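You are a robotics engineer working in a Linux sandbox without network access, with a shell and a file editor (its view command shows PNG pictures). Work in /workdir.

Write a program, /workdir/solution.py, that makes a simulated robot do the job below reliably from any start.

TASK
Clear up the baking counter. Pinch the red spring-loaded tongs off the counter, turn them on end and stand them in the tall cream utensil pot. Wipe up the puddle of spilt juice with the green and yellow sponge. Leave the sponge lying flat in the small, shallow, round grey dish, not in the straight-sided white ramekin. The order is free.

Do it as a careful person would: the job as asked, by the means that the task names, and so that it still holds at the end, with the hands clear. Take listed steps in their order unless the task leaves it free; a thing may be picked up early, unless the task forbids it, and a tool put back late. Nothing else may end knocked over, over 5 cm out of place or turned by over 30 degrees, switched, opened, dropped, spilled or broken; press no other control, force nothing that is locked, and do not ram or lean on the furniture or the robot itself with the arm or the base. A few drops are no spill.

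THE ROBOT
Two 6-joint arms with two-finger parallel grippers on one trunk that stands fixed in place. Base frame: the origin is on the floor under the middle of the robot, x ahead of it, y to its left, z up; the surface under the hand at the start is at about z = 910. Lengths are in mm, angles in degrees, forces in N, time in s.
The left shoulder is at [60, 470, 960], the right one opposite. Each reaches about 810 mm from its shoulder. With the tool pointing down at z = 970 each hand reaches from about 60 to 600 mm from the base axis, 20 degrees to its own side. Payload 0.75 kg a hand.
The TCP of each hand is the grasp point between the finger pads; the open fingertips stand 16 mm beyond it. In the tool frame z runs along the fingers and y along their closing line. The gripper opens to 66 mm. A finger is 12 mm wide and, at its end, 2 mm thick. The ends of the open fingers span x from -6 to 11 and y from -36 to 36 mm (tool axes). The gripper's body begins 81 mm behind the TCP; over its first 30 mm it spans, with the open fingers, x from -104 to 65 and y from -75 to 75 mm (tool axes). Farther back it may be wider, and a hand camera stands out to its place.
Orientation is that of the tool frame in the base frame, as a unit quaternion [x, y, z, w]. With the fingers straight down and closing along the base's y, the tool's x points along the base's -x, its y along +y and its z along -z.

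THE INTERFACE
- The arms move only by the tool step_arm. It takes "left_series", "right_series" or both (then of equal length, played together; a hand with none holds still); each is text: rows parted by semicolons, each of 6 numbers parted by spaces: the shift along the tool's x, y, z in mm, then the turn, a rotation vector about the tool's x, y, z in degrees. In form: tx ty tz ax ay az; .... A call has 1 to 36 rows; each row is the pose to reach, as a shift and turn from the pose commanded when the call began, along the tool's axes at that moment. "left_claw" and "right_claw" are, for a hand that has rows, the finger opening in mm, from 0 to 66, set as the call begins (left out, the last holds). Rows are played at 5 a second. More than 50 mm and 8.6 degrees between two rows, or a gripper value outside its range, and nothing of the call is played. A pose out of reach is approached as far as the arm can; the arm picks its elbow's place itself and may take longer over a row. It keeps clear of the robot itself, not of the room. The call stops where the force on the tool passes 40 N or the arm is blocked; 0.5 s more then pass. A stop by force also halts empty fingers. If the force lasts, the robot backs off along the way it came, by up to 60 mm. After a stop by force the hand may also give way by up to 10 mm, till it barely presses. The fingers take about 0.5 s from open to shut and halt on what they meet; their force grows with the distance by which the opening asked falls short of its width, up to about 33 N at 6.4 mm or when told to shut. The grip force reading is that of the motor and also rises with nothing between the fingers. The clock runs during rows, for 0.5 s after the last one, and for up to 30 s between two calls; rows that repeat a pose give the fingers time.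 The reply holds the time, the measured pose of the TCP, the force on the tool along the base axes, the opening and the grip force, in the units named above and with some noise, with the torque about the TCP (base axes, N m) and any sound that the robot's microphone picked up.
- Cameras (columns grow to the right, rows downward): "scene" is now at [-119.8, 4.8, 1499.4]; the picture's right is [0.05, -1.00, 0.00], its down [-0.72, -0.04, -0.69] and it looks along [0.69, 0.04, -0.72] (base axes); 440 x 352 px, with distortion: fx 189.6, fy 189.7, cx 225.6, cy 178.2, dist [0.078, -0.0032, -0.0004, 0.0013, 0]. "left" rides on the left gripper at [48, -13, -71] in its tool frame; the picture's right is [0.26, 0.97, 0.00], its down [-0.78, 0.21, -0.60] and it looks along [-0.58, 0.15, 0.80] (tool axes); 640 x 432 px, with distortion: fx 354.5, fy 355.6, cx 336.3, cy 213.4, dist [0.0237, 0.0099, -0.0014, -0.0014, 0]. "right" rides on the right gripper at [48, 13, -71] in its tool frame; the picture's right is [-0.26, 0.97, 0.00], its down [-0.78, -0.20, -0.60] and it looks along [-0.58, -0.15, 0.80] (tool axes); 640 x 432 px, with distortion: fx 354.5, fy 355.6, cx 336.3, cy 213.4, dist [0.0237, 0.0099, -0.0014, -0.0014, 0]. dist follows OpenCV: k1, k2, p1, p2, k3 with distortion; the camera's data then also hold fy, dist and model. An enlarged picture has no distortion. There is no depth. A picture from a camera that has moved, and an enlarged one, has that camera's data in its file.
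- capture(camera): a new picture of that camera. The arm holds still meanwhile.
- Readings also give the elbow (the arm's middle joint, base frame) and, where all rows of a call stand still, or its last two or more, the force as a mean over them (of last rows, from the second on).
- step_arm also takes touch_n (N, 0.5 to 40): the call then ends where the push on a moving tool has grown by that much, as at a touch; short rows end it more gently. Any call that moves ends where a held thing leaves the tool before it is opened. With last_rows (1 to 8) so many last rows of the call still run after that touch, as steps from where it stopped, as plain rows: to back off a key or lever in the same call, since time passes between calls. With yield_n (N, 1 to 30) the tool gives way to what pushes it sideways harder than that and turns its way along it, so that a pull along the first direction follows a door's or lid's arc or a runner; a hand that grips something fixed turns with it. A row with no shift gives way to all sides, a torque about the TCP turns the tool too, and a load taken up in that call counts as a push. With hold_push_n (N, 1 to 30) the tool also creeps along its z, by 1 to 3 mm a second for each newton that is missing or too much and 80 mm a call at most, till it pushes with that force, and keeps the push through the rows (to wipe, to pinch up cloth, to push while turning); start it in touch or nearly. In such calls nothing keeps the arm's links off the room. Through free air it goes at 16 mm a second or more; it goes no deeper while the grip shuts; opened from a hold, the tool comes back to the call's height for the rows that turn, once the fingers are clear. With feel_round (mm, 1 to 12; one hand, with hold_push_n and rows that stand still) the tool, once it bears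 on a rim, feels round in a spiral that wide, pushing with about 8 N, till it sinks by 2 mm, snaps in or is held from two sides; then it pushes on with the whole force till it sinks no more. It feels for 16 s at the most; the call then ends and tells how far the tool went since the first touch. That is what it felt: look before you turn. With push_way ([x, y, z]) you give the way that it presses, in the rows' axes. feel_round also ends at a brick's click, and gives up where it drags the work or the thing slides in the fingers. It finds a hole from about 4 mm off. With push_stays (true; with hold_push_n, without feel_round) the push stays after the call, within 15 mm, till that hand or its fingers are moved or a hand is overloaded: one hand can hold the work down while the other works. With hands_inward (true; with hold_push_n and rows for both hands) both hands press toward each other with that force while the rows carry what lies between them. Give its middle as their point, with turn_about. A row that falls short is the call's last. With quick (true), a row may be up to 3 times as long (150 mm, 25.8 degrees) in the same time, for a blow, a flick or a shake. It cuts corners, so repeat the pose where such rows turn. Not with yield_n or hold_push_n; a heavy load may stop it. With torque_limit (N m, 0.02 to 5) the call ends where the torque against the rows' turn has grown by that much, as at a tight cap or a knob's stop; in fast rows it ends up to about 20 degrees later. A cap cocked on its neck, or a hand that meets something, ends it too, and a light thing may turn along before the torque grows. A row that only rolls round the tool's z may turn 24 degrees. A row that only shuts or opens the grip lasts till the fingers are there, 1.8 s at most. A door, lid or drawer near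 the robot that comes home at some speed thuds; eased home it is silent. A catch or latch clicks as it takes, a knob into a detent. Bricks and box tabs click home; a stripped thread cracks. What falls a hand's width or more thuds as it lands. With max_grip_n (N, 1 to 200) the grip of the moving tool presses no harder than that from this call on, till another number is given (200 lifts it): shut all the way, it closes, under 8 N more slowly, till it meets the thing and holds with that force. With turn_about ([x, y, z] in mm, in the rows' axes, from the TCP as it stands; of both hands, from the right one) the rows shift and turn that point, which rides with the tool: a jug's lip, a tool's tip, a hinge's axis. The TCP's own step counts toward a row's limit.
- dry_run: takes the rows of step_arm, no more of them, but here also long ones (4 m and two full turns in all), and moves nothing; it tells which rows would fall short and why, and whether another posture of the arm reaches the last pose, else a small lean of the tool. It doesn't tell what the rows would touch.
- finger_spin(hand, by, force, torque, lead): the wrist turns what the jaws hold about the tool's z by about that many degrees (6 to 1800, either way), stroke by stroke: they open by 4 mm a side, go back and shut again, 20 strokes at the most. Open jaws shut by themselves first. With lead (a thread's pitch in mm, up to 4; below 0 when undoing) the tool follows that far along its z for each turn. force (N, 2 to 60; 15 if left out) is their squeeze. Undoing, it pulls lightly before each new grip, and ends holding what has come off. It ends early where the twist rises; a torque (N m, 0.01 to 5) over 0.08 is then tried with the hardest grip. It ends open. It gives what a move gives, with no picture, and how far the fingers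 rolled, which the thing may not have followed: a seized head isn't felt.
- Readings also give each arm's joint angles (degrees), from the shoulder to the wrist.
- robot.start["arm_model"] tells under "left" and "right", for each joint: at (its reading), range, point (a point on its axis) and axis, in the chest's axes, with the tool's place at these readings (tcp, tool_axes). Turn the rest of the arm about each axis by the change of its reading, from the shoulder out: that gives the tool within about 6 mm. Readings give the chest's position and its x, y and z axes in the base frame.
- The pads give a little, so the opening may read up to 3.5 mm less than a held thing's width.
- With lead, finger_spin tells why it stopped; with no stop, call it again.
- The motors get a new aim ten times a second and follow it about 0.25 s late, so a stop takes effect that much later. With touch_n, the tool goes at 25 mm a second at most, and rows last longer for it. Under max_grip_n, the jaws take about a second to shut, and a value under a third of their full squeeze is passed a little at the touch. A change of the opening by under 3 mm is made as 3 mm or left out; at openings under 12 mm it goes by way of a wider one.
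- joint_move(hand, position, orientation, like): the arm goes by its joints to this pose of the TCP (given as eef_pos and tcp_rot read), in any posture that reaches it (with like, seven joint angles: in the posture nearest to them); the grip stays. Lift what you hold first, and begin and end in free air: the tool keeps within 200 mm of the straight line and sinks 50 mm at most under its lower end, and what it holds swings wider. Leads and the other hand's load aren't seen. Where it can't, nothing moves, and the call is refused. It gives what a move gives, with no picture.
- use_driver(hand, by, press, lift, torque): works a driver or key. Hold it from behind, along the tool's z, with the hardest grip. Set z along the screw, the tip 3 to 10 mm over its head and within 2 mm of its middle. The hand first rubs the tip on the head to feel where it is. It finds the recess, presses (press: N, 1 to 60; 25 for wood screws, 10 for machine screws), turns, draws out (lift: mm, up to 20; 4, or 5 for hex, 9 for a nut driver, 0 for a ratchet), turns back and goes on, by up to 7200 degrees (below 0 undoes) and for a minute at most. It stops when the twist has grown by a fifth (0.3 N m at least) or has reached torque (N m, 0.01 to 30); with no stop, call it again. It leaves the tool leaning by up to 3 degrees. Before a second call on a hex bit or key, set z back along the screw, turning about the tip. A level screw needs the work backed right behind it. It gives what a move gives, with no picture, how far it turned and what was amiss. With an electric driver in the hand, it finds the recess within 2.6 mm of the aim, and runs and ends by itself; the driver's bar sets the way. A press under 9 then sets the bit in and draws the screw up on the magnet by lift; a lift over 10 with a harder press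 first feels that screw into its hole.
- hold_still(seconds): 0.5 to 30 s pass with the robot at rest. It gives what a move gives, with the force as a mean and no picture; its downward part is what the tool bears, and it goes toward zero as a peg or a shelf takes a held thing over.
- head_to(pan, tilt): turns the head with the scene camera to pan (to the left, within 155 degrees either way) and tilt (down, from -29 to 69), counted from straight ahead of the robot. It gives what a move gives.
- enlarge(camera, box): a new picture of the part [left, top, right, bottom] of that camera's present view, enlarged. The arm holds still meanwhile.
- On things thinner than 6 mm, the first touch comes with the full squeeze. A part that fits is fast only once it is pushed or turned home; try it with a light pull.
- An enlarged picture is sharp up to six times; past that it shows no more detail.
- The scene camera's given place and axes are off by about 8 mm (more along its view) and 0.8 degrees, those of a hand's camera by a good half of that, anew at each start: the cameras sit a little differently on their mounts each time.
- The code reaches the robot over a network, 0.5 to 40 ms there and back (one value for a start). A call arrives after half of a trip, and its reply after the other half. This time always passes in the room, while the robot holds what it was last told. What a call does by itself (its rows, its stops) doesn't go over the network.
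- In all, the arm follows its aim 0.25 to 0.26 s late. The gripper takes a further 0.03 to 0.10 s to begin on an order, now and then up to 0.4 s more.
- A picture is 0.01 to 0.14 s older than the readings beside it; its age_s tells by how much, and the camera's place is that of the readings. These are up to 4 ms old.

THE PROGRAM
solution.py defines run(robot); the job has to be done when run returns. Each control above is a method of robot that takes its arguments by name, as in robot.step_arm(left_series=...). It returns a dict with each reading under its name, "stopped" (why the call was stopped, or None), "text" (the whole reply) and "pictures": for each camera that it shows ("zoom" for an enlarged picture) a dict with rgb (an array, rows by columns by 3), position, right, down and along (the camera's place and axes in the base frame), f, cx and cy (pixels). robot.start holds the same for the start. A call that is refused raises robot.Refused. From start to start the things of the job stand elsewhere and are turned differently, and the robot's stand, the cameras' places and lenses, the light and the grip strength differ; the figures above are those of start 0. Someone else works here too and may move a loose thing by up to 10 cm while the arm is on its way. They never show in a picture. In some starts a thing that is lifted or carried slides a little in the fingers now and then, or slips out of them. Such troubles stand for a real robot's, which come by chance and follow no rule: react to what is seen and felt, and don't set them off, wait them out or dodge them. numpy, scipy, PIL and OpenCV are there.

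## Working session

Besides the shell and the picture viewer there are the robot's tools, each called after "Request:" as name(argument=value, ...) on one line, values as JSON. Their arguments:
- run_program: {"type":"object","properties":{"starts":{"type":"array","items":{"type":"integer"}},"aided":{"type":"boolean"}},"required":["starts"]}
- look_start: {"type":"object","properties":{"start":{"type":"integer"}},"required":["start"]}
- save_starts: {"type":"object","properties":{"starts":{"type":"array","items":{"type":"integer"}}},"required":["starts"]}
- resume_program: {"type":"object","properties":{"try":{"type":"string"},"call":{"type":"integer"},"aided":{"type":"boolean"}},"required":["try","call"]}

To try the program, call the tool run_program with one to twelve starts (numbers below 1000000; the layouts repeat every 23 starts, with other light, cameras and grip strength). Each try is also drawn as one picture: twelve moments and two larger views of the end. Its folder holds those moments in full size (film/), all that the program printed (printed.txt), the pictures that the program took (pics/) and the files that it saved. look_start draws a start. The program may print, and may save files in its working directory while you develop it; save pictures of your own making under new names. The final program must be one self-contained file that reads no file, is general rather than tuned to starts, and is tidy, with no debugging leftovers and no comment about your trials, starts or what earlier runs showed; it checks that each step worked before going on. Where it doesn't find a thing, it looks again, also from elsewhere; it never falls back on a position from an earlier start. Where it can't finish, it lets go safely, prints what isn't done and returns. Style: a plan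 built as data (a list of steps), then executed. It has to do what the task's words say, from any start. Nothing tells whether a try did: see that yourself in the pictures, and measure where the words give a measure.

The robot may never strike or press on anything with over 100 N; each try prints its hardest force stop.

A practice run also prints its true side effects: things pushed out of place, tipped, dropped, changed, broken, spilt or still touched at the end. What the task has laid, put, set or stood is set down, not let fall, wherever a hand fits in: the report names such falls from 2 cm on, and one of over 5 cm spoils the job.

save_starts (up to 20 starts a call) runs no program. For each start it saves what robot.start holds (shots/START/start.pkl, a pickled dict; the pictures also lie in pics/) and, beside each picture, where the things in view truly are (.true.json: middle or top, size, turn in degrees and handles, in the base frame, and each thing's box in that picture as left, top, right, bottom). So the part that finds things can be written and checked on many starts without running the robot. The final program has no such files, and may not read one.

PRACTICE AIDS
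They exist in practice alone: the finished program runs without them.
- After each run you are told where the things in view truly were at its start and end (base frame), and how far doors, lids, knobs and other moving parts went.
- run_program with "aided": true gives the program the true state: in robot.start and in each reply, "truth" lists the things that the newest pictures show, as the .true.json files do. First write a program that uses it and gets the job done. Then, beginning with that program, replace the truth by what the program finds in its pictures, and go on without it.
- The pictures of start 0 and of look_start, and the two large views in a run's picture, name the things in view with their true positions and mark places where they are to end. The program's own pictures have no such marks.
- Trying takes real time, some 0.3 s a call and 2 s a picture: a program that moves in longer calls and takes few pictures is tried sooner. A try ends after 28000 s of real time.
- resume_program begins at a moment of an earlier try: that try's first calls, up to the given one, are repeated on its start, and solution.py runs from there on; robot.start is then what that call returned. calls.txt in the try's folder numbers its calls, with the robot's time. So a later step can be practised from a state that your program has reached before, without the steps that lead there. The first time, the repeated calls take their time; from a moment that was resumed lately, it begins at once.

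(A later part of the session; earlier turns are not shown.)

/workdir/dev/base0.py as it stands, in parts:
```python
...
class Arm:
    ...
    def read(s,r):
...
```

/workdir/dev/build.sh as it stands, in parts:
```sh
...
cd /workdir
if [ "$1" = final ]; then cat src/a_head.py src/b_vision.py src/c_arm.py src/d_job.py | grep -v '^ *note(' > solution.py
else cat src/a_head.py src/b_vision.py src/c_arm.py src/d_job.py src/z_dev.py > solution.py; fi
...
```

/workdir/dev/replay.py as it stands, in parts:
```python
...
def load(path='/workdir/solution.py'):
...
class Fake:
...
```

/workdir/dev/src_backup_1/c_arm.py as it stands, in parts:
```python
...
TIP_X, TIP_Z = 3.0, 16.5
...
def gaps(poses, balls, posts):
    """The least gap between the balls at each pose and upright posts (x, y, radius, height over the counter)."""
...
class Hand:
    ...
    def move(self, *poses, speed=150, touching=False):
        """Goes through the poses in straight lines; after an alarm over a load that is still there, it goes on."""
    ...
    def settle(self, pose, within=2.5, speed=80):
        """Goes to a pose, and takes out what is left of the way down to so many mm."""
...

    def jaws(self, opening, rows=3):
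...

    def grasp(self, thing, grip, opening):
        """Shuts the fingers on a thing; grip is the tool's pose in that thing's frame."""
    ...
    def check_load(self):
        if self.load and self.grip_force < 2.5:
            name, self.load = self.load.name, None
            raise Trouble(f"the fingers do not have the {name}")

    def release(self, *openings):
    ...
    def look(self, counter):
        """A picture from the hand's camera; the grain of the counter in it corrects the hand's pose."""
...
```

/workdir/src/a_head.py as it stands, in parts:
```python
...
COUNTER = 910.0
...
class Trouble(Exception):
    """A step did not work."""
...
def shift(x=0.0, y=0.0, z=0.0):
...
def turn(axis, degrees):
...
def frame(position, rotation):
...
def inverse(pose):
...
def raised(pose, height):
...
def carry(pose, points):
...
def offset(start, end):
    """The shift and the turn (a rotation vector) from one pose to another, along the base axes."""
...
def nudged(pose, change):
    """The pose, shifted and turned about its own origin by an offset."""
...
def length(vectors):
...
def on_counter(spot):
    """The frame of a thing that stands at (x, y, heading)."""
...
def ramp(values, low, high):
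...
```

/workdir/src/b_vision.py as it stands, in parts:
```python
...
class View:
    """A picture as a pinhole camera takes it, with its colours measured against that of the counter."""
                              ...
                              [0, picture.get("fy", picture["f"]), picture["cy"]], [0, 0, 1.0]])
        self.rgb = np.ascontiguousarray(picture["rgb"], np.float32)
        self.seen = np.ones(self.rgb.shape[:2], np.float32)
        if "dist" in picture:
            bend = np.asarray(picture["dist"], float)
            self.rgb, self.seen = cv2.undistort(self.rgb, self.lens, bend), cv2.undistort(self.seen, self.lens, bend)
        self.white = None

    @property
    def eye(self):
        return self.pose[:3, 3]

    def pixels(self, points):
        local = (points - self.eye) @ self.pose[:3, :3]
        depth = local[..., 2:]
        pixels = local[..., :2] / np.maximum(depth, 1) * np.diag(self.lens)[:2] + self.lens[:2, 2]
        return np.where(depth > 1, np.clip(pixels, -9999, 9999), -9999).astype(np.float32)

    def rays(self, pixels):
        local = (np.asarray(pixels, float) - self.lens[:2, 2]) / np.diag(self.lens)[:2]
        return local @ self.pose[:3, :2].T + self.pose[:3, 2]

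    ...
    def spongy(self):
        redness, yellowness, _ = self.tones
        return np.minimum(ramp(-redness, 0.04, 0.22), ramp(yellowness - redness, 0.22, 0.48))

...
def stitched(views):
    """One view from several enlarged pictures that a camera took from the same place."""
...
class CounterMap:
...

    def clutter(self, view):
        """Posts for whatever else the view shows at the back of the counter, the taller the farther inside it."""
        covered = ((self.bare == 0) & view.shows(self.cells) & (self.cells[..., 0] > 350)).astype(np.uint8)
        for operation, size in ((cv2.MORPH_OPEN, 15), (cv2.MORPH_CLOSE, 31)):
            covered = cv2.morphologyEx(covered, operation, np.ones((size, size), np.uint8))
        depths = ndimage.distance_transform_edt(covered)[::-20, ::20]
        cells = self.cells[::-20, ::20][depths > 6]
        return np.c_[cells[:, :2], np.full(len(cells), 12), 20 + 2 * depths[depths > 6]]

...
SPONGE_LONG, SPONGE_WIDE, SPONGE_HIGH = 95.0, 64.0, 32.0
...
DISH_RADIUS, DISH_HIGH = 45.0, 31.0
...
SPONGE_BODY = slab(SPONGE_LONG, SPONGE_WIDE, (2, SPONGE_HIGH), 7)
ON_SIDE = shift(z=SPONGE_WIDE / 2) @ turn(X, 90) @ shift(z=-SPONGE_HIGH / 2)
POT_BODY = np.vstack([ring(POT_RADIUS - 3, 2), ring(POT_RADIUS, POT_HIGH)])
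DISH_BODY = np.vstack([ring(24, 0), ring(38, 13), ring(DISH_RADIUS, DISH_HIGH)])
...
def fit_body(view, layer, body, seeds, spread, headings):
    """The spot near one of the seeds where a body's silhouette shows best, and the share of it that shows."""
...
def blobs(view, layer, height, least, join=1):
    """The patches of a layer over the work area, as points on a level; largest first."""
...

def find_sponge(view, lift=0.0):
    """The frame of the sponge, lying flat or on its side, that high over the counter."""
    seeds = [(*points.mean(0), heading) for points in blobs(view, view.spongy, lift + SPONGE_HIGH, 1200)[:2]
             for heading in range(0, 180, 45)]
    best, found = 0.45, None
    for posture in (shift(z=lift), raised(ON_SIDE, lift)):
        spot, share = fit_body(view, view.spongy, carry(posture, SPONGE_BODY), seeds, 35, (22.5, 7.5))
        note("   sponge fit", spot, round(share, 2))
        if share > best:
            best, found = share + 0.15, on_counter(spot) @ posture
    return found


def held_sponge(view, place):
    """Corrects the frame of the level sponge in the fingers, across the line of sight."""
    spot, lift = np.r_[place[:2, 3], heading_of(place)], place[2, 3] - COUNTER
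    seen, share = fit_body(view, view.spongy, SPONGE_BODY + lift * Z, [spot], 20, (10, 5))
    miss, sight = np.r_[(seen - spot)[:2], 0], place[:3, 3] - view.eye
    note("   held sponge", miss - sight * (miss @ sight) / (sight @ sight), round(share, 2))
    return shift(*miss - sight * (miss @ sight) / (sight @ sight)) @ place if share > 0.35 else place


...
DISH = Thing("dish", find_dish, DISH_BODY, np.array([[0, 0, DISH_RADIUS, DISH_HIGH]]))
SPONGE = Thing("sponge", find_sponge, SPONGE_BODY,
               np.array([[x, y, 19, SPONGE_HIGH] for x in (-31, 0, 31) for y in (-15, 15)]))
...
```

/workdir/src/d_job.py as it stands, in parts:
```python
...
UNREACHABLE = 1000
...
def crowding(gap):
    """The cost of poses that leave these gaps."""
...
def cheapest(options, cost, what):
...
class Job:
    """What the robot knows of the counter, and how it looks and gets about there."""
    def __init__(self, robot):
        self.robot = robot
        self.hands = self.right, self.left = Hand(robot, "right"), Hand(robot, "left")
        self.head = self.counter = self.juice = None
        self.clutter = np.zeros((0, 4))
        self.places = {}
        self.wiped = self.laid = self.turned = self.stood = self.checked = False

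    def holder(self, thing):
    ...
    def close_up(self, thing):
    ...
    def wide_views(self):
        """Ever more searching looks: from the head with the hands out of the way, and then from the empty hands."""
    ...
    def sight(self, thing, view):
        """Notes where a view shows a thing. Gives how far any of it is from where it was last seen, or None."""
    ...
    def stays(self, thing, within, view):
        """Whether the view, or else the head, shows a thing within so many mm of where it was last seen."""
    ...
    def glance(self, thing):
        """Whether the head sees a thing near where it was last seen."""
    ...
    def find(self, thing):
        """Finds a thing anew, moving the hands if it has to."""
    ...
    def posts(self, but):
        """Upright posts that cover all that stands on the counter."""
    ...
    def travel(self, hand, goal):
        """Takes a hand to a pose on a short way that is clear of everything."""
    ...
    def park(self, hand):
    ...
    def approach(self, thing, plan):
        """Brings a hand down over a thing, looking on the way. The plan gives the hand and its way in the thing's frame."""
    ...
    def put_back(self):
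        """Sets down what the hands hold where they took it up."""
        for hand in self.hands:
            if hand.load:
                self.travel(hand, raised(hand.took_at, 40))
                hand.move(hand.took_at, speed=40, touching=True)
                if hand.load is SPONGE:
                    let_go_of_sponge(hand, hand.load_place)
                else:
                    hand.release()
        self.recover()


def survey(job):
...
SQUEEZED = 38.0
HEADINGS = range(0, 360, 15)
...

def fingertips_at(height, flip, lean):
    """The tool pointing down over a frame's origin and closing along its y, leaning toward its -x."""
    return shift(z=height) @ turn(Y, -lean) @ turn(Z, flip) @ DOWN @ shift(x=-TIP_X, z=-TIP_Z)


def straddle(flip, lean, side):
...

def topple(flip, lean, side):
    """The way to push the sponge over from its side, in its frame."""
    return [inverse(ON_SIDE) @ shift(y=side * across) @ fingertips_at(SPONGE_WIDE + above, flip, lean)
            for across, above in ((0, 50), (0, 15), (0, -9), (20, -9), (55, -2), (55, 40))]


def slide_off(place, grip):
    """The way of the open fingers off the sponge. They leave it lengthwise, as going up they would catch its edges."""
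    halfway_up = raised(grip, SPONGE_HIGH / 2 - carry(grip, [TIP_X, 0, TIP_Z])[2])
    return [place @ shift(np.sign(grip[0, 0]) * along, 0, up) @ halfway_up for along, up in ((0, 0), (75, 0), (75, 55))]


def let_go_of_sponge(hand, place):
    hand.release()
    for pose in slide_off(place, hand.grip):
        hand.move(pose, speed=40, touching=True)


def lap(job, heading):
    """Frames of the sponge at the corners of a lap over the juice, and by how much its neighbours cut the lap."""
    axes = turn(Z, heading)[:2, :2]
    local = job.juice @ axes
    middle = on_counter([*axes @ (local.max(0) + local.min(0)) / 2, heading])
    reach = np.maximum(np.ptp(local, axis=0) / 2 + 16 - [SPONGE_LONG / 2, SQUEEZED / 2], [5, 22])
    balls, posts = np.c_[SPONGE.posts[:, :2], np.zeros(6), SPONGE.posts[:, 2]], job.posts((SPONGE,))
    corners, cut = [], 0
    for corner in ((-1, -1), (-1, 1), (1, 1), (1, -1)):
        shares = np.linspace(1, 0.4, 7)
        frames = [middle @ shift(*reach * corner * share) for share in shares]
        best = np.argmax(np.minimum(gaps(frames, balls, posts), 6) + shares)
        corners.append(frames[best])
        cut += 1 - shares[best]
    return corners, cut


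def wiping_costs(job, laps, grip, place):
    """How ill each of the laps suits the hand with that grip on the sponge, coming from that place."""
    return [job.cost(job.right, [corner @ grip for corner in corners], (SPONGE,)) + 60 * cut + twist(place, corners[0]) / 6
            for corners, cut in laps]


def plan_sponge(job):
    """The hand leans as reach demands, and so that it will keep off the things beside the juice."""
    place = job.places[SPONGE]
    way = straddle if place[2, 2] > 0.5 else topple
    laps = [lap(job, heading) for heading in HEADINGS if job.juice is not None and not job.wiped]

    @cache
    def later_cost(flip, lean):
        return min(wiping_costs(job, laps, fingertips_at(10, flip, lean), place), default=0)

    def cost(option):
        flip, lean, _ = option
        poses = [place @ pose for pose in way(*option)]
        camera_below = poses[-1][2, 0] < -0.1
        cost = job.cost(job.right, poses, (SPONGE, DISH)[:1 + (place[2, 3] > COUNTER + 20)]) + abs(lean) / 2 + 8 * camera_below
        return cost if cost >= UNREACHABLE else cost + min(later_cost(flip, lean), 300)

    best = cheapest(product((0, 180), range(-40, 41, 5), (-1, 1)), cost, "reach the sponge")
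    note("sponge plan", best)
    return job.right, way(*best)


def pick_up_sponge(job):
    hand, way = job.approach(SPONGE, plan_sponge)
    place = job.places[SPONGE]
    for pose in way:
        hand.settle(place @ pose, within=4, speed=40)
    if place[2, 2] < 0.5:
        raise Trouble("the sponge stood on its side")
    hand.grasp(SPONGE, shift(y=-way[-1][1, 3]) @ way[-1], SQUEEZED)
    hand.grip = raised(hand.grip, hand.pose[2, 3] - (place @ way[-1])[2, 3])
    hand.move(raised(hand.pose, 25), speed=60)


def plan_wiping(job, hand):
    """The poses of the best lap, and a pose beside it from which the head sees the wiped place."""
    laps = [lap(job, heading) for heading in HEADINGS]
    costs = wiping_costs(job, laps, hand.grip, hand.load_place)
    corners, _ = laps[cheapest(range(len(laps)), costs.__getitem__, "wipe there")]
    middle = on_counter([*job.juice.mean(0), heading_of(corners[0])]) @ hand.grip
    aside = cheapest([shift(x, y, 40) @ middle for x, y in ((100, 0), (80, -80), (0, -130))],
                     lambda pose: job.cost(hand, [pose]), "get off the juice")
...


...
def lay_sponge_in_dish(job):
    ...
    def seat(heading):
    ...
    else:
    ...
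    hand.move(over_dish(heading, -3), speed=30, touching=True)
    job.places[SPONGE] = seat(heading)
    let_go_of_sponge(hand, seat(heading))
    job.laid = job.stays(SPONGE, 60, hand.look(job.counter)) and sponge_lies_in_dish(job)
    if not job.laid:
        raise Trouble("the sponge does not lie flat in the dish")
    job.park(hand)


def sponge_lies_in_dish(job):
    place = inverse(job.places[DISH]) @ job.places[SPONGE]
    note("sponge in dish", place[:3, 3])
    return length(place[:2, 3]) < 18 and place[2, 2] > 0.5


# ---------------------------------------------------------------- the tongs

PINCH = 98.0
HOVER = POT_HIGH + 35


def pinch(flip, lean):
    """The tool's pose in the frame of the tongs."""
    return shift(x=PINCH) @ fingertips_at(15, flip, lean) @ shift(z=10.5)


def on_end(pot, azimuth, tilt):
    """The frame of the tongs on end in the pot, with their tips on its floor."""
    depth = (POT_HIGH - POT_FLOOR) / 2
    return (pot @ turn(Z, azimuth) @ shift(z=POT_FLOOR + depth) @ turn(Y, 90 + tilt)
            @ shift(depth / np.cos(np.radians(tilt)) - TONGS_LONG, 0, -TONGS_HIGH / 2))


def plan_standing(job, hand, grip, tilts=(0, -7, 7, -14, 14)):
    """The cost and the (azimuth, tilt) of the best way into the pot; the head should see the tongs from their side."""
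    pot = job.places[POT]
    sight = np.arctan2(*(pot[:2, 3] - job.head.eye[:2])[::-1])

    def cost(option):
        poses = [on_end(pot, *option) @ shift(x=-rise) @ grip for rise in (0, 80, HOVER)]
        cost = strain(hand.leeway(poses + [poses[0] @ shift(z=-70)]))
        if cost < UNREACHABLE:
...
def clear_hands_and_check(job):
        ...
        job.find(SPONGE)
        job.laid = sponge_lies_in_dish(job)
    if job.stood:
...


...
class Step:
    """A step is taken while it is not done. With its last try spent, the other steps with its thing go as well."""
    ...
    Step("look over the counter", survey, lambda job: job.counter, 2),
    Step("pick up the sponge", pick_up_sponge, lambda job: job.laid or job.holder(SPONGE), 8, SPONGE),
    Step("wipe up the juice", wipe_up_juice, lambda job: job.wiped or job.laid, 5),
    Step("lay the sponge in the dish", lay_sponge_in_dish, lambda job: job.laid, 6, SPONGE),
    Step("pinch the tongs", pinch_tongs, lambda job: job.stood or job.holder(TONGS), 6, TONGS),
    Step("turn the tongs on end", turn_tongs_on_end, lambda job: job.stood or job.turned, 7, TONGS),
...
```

```bash
cd /workdir && python3 - <<'EOF'
p='src/b_vision.py'
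s=open(p).read()
s=s.replace("ON_SIDE = shift(z=SPONGE_WIDE / 2) @ turn(X, 90) @ shift(z=-SPONGE_HIGH / 2)\n","")
old=s[s.index("def find_sponge(view"):s.index("def held_sponge")]
new='''def sponge_patches(view, lift=0.0):
    return [points.mean(0) for points in blobs(view, view.spongy, lift + SPONGE_HIGH, 1200)[:3]]


def find_sponge(view, lift=0.0):
    """The frame of the sponge, if it lies flat that high over the counter."""
    seeds = [(*middle, heading) for middle in sponge_patches(view, lift) for heading in range(0, 180, 45)]
    spot, share = fit_body(view, view.spongy, SPONGE_BODY + lift * Z, seeds, 35, (22.5, 7.5))
    note("   sponge fit", spot, round(share, 2))
    return raised(on_counter(spot), lift) if share > 0.7 else None


'''
s=s.replace(old,new)
s=s.replace("[spot], 20, (10, 5))","[spot], 25, (10, 5))")
s=s.replace("np.minimum(ramp(-redness, 0.04, 0.22), ramp(yellowness - redness, 0.22, 0.48))","np.minimum(ramp(-redness, 0.0, 0.14), ramp(yellowness - redness, 0.22, 0.48))")
s=s.replace('''    def clutter(self, view):''','''    def bare_share(self, point, radius):
        return self.bare[length(self.cells - point) < radius].sum() / (np.pi * radius ** 2)

    def clutter(self, view):''')
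open(p,'w').write(s)

p='src/c_arm.py'
s=open(p).read()
s=s.replace('''    @property
    def load_place(self):''','''    @property
    def squeezes(self):
        return self.grip_force > 2.5

    @property
    def load_place(self):''')
s=s.replace("if self.load and self.grip_force < 2.5:","if self.load and not self.squeezes:")
open(p,'w').write(s)

p='src/d_job.py'
s=open(p).read()
old=s[s.index("def topple(flip"):s.index("def lap(job, heading):")]
new='''def slide_off(place, grip):
    """The way of the open fingers off the sponge. They leave it lengthwise, as going up they would catch its edges."""
    along, _, height = carry(grip, [TIP_X, 0, TIP_Z])
    beyond, halfway = 75 * np.sign(grip[0, 0]) - along, SPONGE_HIGH / 2 - height
    return [place @ shift(x, 0, halfway + up) @ grip for x, up in ((0, 0), (beyond, 0), (beyond, 55))]


def push(start, end, height, flip, lean):
    """The way of the fingers as they come down, push along a frame's x that high over it, and leave."""
    return [shift(x=x) @ fingertips_at(height + up, flip, lean)
            for x, up in ((start, 75), (start, 35), (start, 0), (end, 0), (end - 12, 0), (end - 12, 55))]


def push_along(hand, poses):
    hand.jaws(36)
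    for pose in poses:
        hand.move(pose, speed=40, touching=True)
    hand.release()


def push_sponge_flat(job):
    """Sweeps the fingers over the sponge toward bare counter, so high that they catch it only while it is askew."""
    hand = job.right
    middle = next((middle for view in job.wide_views() for middle in sponge_patches(view)
                   if length(job.clutter[:, :2] - middle).min(initial=99) > 20), None)
    if middle is None:
        raise Trouble("the sponge is nowhere to be seen")
    job.glance(DISH)
    job.places.pop(SPONGE, None)

    def way(heading, flip, lean):
        return [on_counter([*middle, heading]) @ pose for pose in push(-80, 55, 48, flip, lean)]

    @cache
    def landing_cost(heading):
        landing = on_counter([*middle, heading]) @ shift(x=85)
        room = gaps(landing, np.array([[0, 0, 0, 20]]), job.posts(()))
        again = sum(np.cos(np.radians(heading - earlier)) ** 2 for earlier in job.pushed[-1:])
        return crowding(room) + 150 * (1 - job.counter.bare_share(landing[:3, 3], 65)) + 60 * again

    best = cheapest(product(HEADINGS, (0, 180), (-20, 0, 20)),
                    lambda option: job.cost(hand, way(*option), (DISH,)) + landing_cost(option[0]) + abs(option[2]) / 2,
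                    "reach the sponge")
    note("sweep plan", middle, best)
    job.pushed.append(best[0])
    job.travel(hand, way(*best)[0])
    hand.look(job.counter)
    push_along(hand, way(*best)[1:])
    job.park(hand)
    job.find(SPONGE)
    job.flat = True


'''
s=s.replace(old,new)
old=s[s.index("def plan_sponge(job):"):s.index("def plan_wiping(job")]
new='''def plan_sponge(job):
    """The hand leans as reach demands, and so that it will keep off the things beside the juice."""
    place = job.places[SPONGE]
    touched = (SPONGE, DISH) if is_on_dish(place) else (SPONGE,)
    laps = [lap(job, heading) for heading in HEADINGS if job.juice is not None and not job.wiped]

    @cache
    def later_cost(flip, lean):
        return min(wiping_costs(job, laps, fingertips_at(10, flip, lean), place), default=0)

    def cost(option):
        flip, lean, _ = option
        poses = [place @ pose for pose in straddle(*option)]
        camera_below = poses[-1][2, 0] < -0.1
        cost = job.cost(job.right, poses, touched) + abs(lean) / 2 + 8 * camera_below
        return cost if cost >= UNREACHABLE else cost + min(later_cost(flip, lean), 300)

    best = cheapest(product((0, 180), range(-40, 41, 5), (-1, 1)), cost, "reach the sponge")
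    note("sponge plan", best)
    return job.right, straddle(*best)


def pick_up_sponge(job):
    job.flat = False
    hand, way = job.approach(SPONGE, plan_sponge)
    job.flat = True
    place = job.places[SPONGE]
    for pose in way:
        hand.settle(place @ pose, within=4, speed=40)
    hand.grasp(SPONGE, shift(y=-way[-1][1, 3]) @ way[-1], SQUEEZED)
    hand.grip = raised(hand.grip, hand.pose[2, 3] - (place @ way[-1])[2, 3])
    hand.move(raised(hand.pose, 25), speed=60)


'''
s=s.replace(old,new)
old=s[s.index("    job.places[SPONGE] = seat(heading)"):s.index("# ---------------------------------------------------------------- the tongs")]
new='''    job.places[SPONGE] = seat(heading)
    hand.release()
    beside, beyond, above = slide_off(seat(heading), hand.grip)
    for pose in (beside, beyond):
        hand.move(pose, speed=40, touching=True)
    hand.jaws(SQUEEZED)
    if hand.squeezes:
        hand.grasp(SPONGE, inverse(seat(heading)) @ nudged(beside, 0.35 * offset(beside, beyond)), SQUEEZED)
        hand.move(raised(hand.pose, 25), speed=60)
        raise Trouble("the sponge came along with the fingers")
    hand.move(above, speed=60)
    hand.release()
    check_sponge(job)


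def check_sponge(job):
    """It takes a sponge that lies flat to show the same outline to the hand and to the head."""
    job.flat = job.laid = False
    seen = job.sight(SPONGE, job.right.look(job.counter)) is not None
    job.park(job.right)
    job.glance(DISH)
    job.flat = seen and job.stays(SPONGE, 20, job.close_up(SPONGE))
    job.laid = job.flat and is_on_dish(job.places[SPONGE])
    note("sponge in dish", off_middle(job))
    if not job.laid:
        raise Trouble("the sponge does not lie flat in the dish")


def off_middle(job):
    """Where the middle of the dish is in the sponge's frame."""
    return carry(inverse(job.places[SPONGE]), job.places[DISH][:3, 3])[:2]


def plan_centring(job):
    miss = off_middle(job)
    axis = np.argmax(abs(miss))
    toward = turn(Z, 90 * axis + 180 * (miss[axis] < 0))
    touch = -(SPONGE_LONG, SPONGE_WIDE)[axis] / 2 - 6

    def way(flip, lean):
        return [toward @ pose for pose in push(touch - 18, touch + abs(miss[axis]), 14, flip, lean)]

    def cost(option):
        poses = [job.places[SPONGE] @ pose for pose in way(*option)]
        return job.cost(job.right, poses, (SPONGE, DISH)) + option[0] / 6 + abs(option[1])

    return job.right, way(*cheapest(product((0, 180), (-20, -10, 0, 10, 20)), cost, "reach the sponge"))


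def centre_sponge(job):
    job.flat = job.laid = False
    hand, way = job.approach(SPONGE, plan_centring)
    push_along(hand, [job.places[SPONGE] @ pose for pose in way])
    check_sponge(job)


'''
s=s.replace(old,new)
s=s.replace('''def fingertips_at(''','''def is_on_dish(place):
    return place[2, 3] > COUNTER + DISH_HIGH / 2


def fingertips_at(''')
s=s.replace('''        job.laid = sponge_lies_in_dish(job)''','''        job.laid = is_on_dish(job.places[SPONGE])''')
s=s.replace('''                if hand.load is SPONGE:
                    let_go_of_sponge(hand, hand.load_place)
                else:
                    hand.release()
''','''                way_out = slide_off(hand.load_place, hand.grip) if hand.load is SPONGE else ()
                hand.release()
                for pose in way_out:
                    hand.move(pose, speed=40, touching=True)
''')
s=s.replace('''        self.wiped = self.laid''','''        self.flat, self.pushed = True, []
        self.wiped = self.laid''')
s=s.replace('''    Step("pick up the sponge"''','''    Step("push the sponge flat", push_sponge_flat, lambda job: job.flat, 6, SPONGE),
    Step("pick up the sponge"''')
s=s.replace("lambda job: job.wiped or job.laid, 5)","lambda job: job.wiped or not job.holder(SPONGE), 5)")
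s=s.replace('''    Step("pinch the tongs"''','''    Step("push the sponge to the middle of the dish", centre_sponge, lambda job: length(off_middle(job)) < 12, 4, SPONGE),
    Step("pinch the tongs"''')
open(p,'w').write(s)
EOF
bash dev/build.sh
cat > /tmp/r4.py <<'EOF'
import sys,glob,os; sys.path.insert(0,'/workdir/dev')
from replay import *
S=load(); sh=[]
def note(*a):
    if 'sponge fit' in a[0]: sh.append(a[2])
S.note=note
for run in sorted(glob.glob('/workdir/runs/02[789]_*')):
    f=Fake(os.path.basename(run)); job=S.Job(f); sh.clear(); S.survey(job)
    tr={t['name']:t for t in f.log[1][2]['truth']}
    e=[job.places[k][:2,3]-tr[n]['centre'][:2] for k,n in ((S.SPONGE,'sponge'),(S.DISH,'soap dish'),(S.POT,'utensil pot'))]
    v=S.View(f.log[-3][2]['pictures']['zoom']); v.white=job.head.white
    pl=S.find_sponge(v,31)
    zs=[r for n,k,r in f.log if n=='enlarge']; pan=S.stitched([S.View(z['pictures']['zoom']) for z in zs[:4]]); pan.white=job.head.white
    print(os.path.basename(run)[4:], sh, np.round(e[0]-e[1]), np.round(e[0]-e[2]), [(np.round(m).astype(int).tolist(), int(S.length(job.clutter[:,:2]-m).min())) for m in S.sponge_patches(pan)])
EOF
python3 /tmp/r4.py | sed 's/np.float64//g'
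```

```text
start10 [(0.93), (1.0)] [ 4. -1.] [-2. -1.] [([524, -133], 132)]
start11 [(1.0), (0.83)] [-1.  0.] [-1.  1.] [([390, -218], 128), ([583, -452], 9)]
start12 [(0.86), (0.83)] [1. 2.] [ 1. -1.] [([478, -141], 126), ([598, -452], 8)]
start13 [(0.93), (0.96)] [3. 5.] [-2. -5.] [([547, -192], 143)]
start4 [(0.83), (0.83)] [-1. -1.] [-1.  2.] [([475, -160], 130)]
start7 [(0.96), (0.89)] [ 1. -4.] [-2.  2.] [([410, -120], 124), ([567, -440], 7)]
start8 [(0.93), (0.93)] [-2.  1.] [2. 1.] [([481, -168], 108)]
start9 [(0.9), (0.92)] [-1.  4.] [ 1. -3.] [([442, -98], 132), ([601, -461], 2)]
start12 [(0.86), (0.93)] [2. 2.] [ 1. -2.] [([478, -141], 127), ([600, -453], 7)]
start14 [(0.85), (0.97)] [-2. -4.] [-3.  3.] [([436, -200], 118), ([556, -507], 7), ([611, -383], 8)]
start15 [(0.72), (0.94)] [-2.  7.] [ 3. -6.] [([452, -128], 110), ([595, -423], 5)]
start16 [(0.96), (0.96)] [-3.  0.] [0. 0.] [([420, -77], 117), ([576, -411], 9), ([622, -282], 4)]
start17 [(0.92), (0.94)] [1. 3.] [-1. -2.] [([480, -192], 119)]
start18 [(1.0), (0.93)] [0. 2.] [-1. -3.] [([468, -166], 131)]Traceback (most recent call last):
  File "/tmp/r4.py", line 10, in <module>
    e=[job.places[k][:2,3]-tr[n]['centre'][:2] for k,n in ((S.SPONGE,'sponge'),(S.DISH,'soap dish'),(S.POT,'utensil pot'))]
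       ~~~~~~~~~~^^^
KeyError: Thing(name='sponge', find=<function find_sponge at 0x7f0bc876b7e0>, body=array([[ 47.4, -26.4,   2. ],
       [ 47.4,  26.4,   2. ],
       [ 46.3,  28.9,   2. ],
       [ 44.4,  30.8,   2. ],
       [ 41.9,  31.9,   2. ],
       [-41.9,  31.9,   2. ],
       [-44.4,  30.8,   2. ],
       [-46.3,  28.9,   2. ],
       [-47.4,  26.4,   2. ],
       [-47.4, -26.4,   2. ],
       [-46.3, -28.9,   2. ],
       [-44.4, -30.8,   2. ],
       [-41.9, -31.9,   2. ],
       [ 41.9, -31.9,   2. ],
       [ 44.4, -30.8,   2. ],
       [ 46.3, -28.9,   2. ],
       [ 47.4, -26.4,  32. ],
       [ 47.4,  26.4,  32. ],
       [ 46.3,  28.9,  32. ],
       [ 44.4,  30.8,  32. ],
       [ 41.9,  31.9,  32. ],
       [-41.9,  31.9,  32. ],
       [-44.4,  30.8,  32. ],
       [-46.3,  28.9,  32. ],
       [-47.4,  26.4,  32. ],
       [-47.4, -26.4,  32. ],
       [-46.3, -28.9,  32. ],
       [-44.4, -30.8,  32. ],
       [-41.9, -31.9,  32. ],
       [ 41.9, -31.9,  32. ],
       [ 44.4, -30.8,  32. ],
       [ 46.3, -28.9,  32. ]]), posts=array([[-31., -15.,  19.,  32.],
       [-31.,  15.,  19.,  32.],
       [  0., -15.,  19.,  32.],
       [  0.,  15.,  19.,  32.],
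       [ 31., -15.,  19.,  32.],
       [ 31.,  15.,  19.,  32.]]))
```

```bash
cd /workdir; ls; wc -l src/*; cat dev/build.sh; cat src/a_head.py
```

```text
__pycache__
dev
pics
runs
shots
solution.py
src
start0
view
  136 src/a_head.py
  408 src/b_vision.py
  266 src/c_arm.py
  659 src/d_job.py
   28 src/z_dev.py
 1497 total
#!/bin/bash
cd /workdir
if [ "$1" = final ]; then cat src/a_head.py src/b_vision.py src/c_arm.py src/d_job.py | grep -v '^ *note(' > solution.py
else cat src/a_head.py src/b_vision.py src/c_arm.py src/d_job.py src/z_dev.py > solution.py; fi
python3 -m py_compile solution.py
"""Clears up the baking counter: wipes up the juice, lays the sponge in the dish, stands the tongs in the pot.

The head camera maps the counter. The grain of the counter in that map tells where a hand's camera truly is, and the
fingertips in its picture tell how it sits on the gripper. All places are in the map's frame, in mm and degrees.
"""
from collections import Counter
from copy import copy
from dataclasses import dataclass
from functools import cache, cached_property
from itertools import product
from typing import Callable

import cv2
import numpy as np
from scipy import ndimage
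from scipy.optimize import least_squares
from scipy.spatial.transform import Rotation

COUNTER = 910.0
WORK_X, WORK_Y = (170, 660), (-580, 620)
X, Y, Z = np.eye(3)


class Trouble(Exception):
    """A step did not work."""


# ---------------------------------------------------------------- geometry

def shift(x=0.0, y=0.0, z=0.0):
    pose = np.eye(4)
    pose[:3, 3] = x, y, z
    return pose


def turn(axis, degrees):
    pose = np.eye(4)
    pose[:3, :3] = cv2.Rodrigues(np.radians(degrees) * np.asarray(axis, float))[0]
    return pose


def frame(position, rotation):
    pose = shift(*position)
    pose[:3, :3] = rotation.as_matrix()
    return pose


def inverse(pose):
    return np.linalg.inv(pose)


def raised(pose, height):
    return shift(z=height) @ pose


def carry(pose, points):
    return np.asarray(points, float) @ pose[:3, :3].T + pose[:3, 3]


def offset(start, end):
    """The shift and the turn (a rotation vector) from one pose to another, along the base axes."""
    rotation = Rotation.from_matrix(end[:3, :3] @ start[:3, :3].T)
    return np.r_[end[:3, 3] - start[:3, 3], rotation.as_rotvec(degrees=True)]


def nudged(pose, change):
    """The pose, shifted and turned about its own origin by an offset."""
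    result = pose.copy()
    result[:3, :3] = cv2.Rodrigues(np.radians(change[3:]))[0] @ pose[:3, :3]
    result[:3, 3] += change[:3]
    return result


def length(vectors):
    return np.linalg.norm(vectors, axis=-1)


def apart(start, end):
    return length(offset(start, end) * [1, 1, 1, 3, 3, 3])


def twist(start, end):
    return length(offset(start, end)[3:])


def line(start, end, mm=20, degrees=6):
    """Poses on the straight way from one pose to another, that far apart at most."""
    step = offset(start, end)
    count = int(max(length(step[:3]) / mm, length(step[3:]) / degrees)) + 1
    return [nudged(start, step * share) for share in np.linspace(0, 1, count + 1)[1:]]


def heading_of(pose):
    return np.degrees(np.arctan2(pose[1, 0], pose[0, 0]))


def on_counter(spot):
    """The frame of a thing that stands at (x, y, heading)."""
    return shift(spot[0], spot[1], COUNTER) @ turn(Z, spot[2])


def placed(spots, points):
    """A thing's points in the base frame, for each of many spots."""
    spots = np.atleast_2d(spots)
    cos, sin = np.cos(np.radians(spots[:, 2:])), np.sin(np.radians(spots[:, 2:]))
    x, y, z = points.T
    return np.stack([spots[:, :1] + cos * x - sin * y, spots[:, 1:2] + sin * x + cos * y, COUNTER + z + 0 * cos], -1)


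def grid(*axes):
    return np.stack(np.meshgrid(*axes, indexing="ij"), -1).astype(float)


def search(score, start, stages):
    """Coarse-to-fine grid search; a stage is (reach, step) for each parameter. Gives the best and its score."""
    best = np.asarray(start, float)
    for stage in stages:
        trials = best + grid(*[np.arange(-reach, reach + step / 2, step) for reach, step in stage]).reshape(-1, len(best))
        scores = np.concatenate([score(part) for part in np.array_split(trials, len(trials) // 4000 + 1)])
        best = trials[scores.argmax()]
    return best, scores.max()


def ramp(values, low, high):
    return np.clip((values - low) / (high - low), 0, 1)


def ring(radius, height, count=40):
    angles = np.linspace(0, 2 * np.pi, count, endpoint=False)
    return np.c_[radius * np.cos(angles), radius * np.sin(angles), np.full(count, height)]


def slab(long, wide, heights, corner):
    """Points round a box with rounded upright edges."""
    rims = np.vstack([ring(corner, height, 16) @ turn(Z, 11.25)[:3, :3] for height in heights])
    return rims + np.sign(rims) * [long / 2 - corner, wide / 2 - corner, 0]
```

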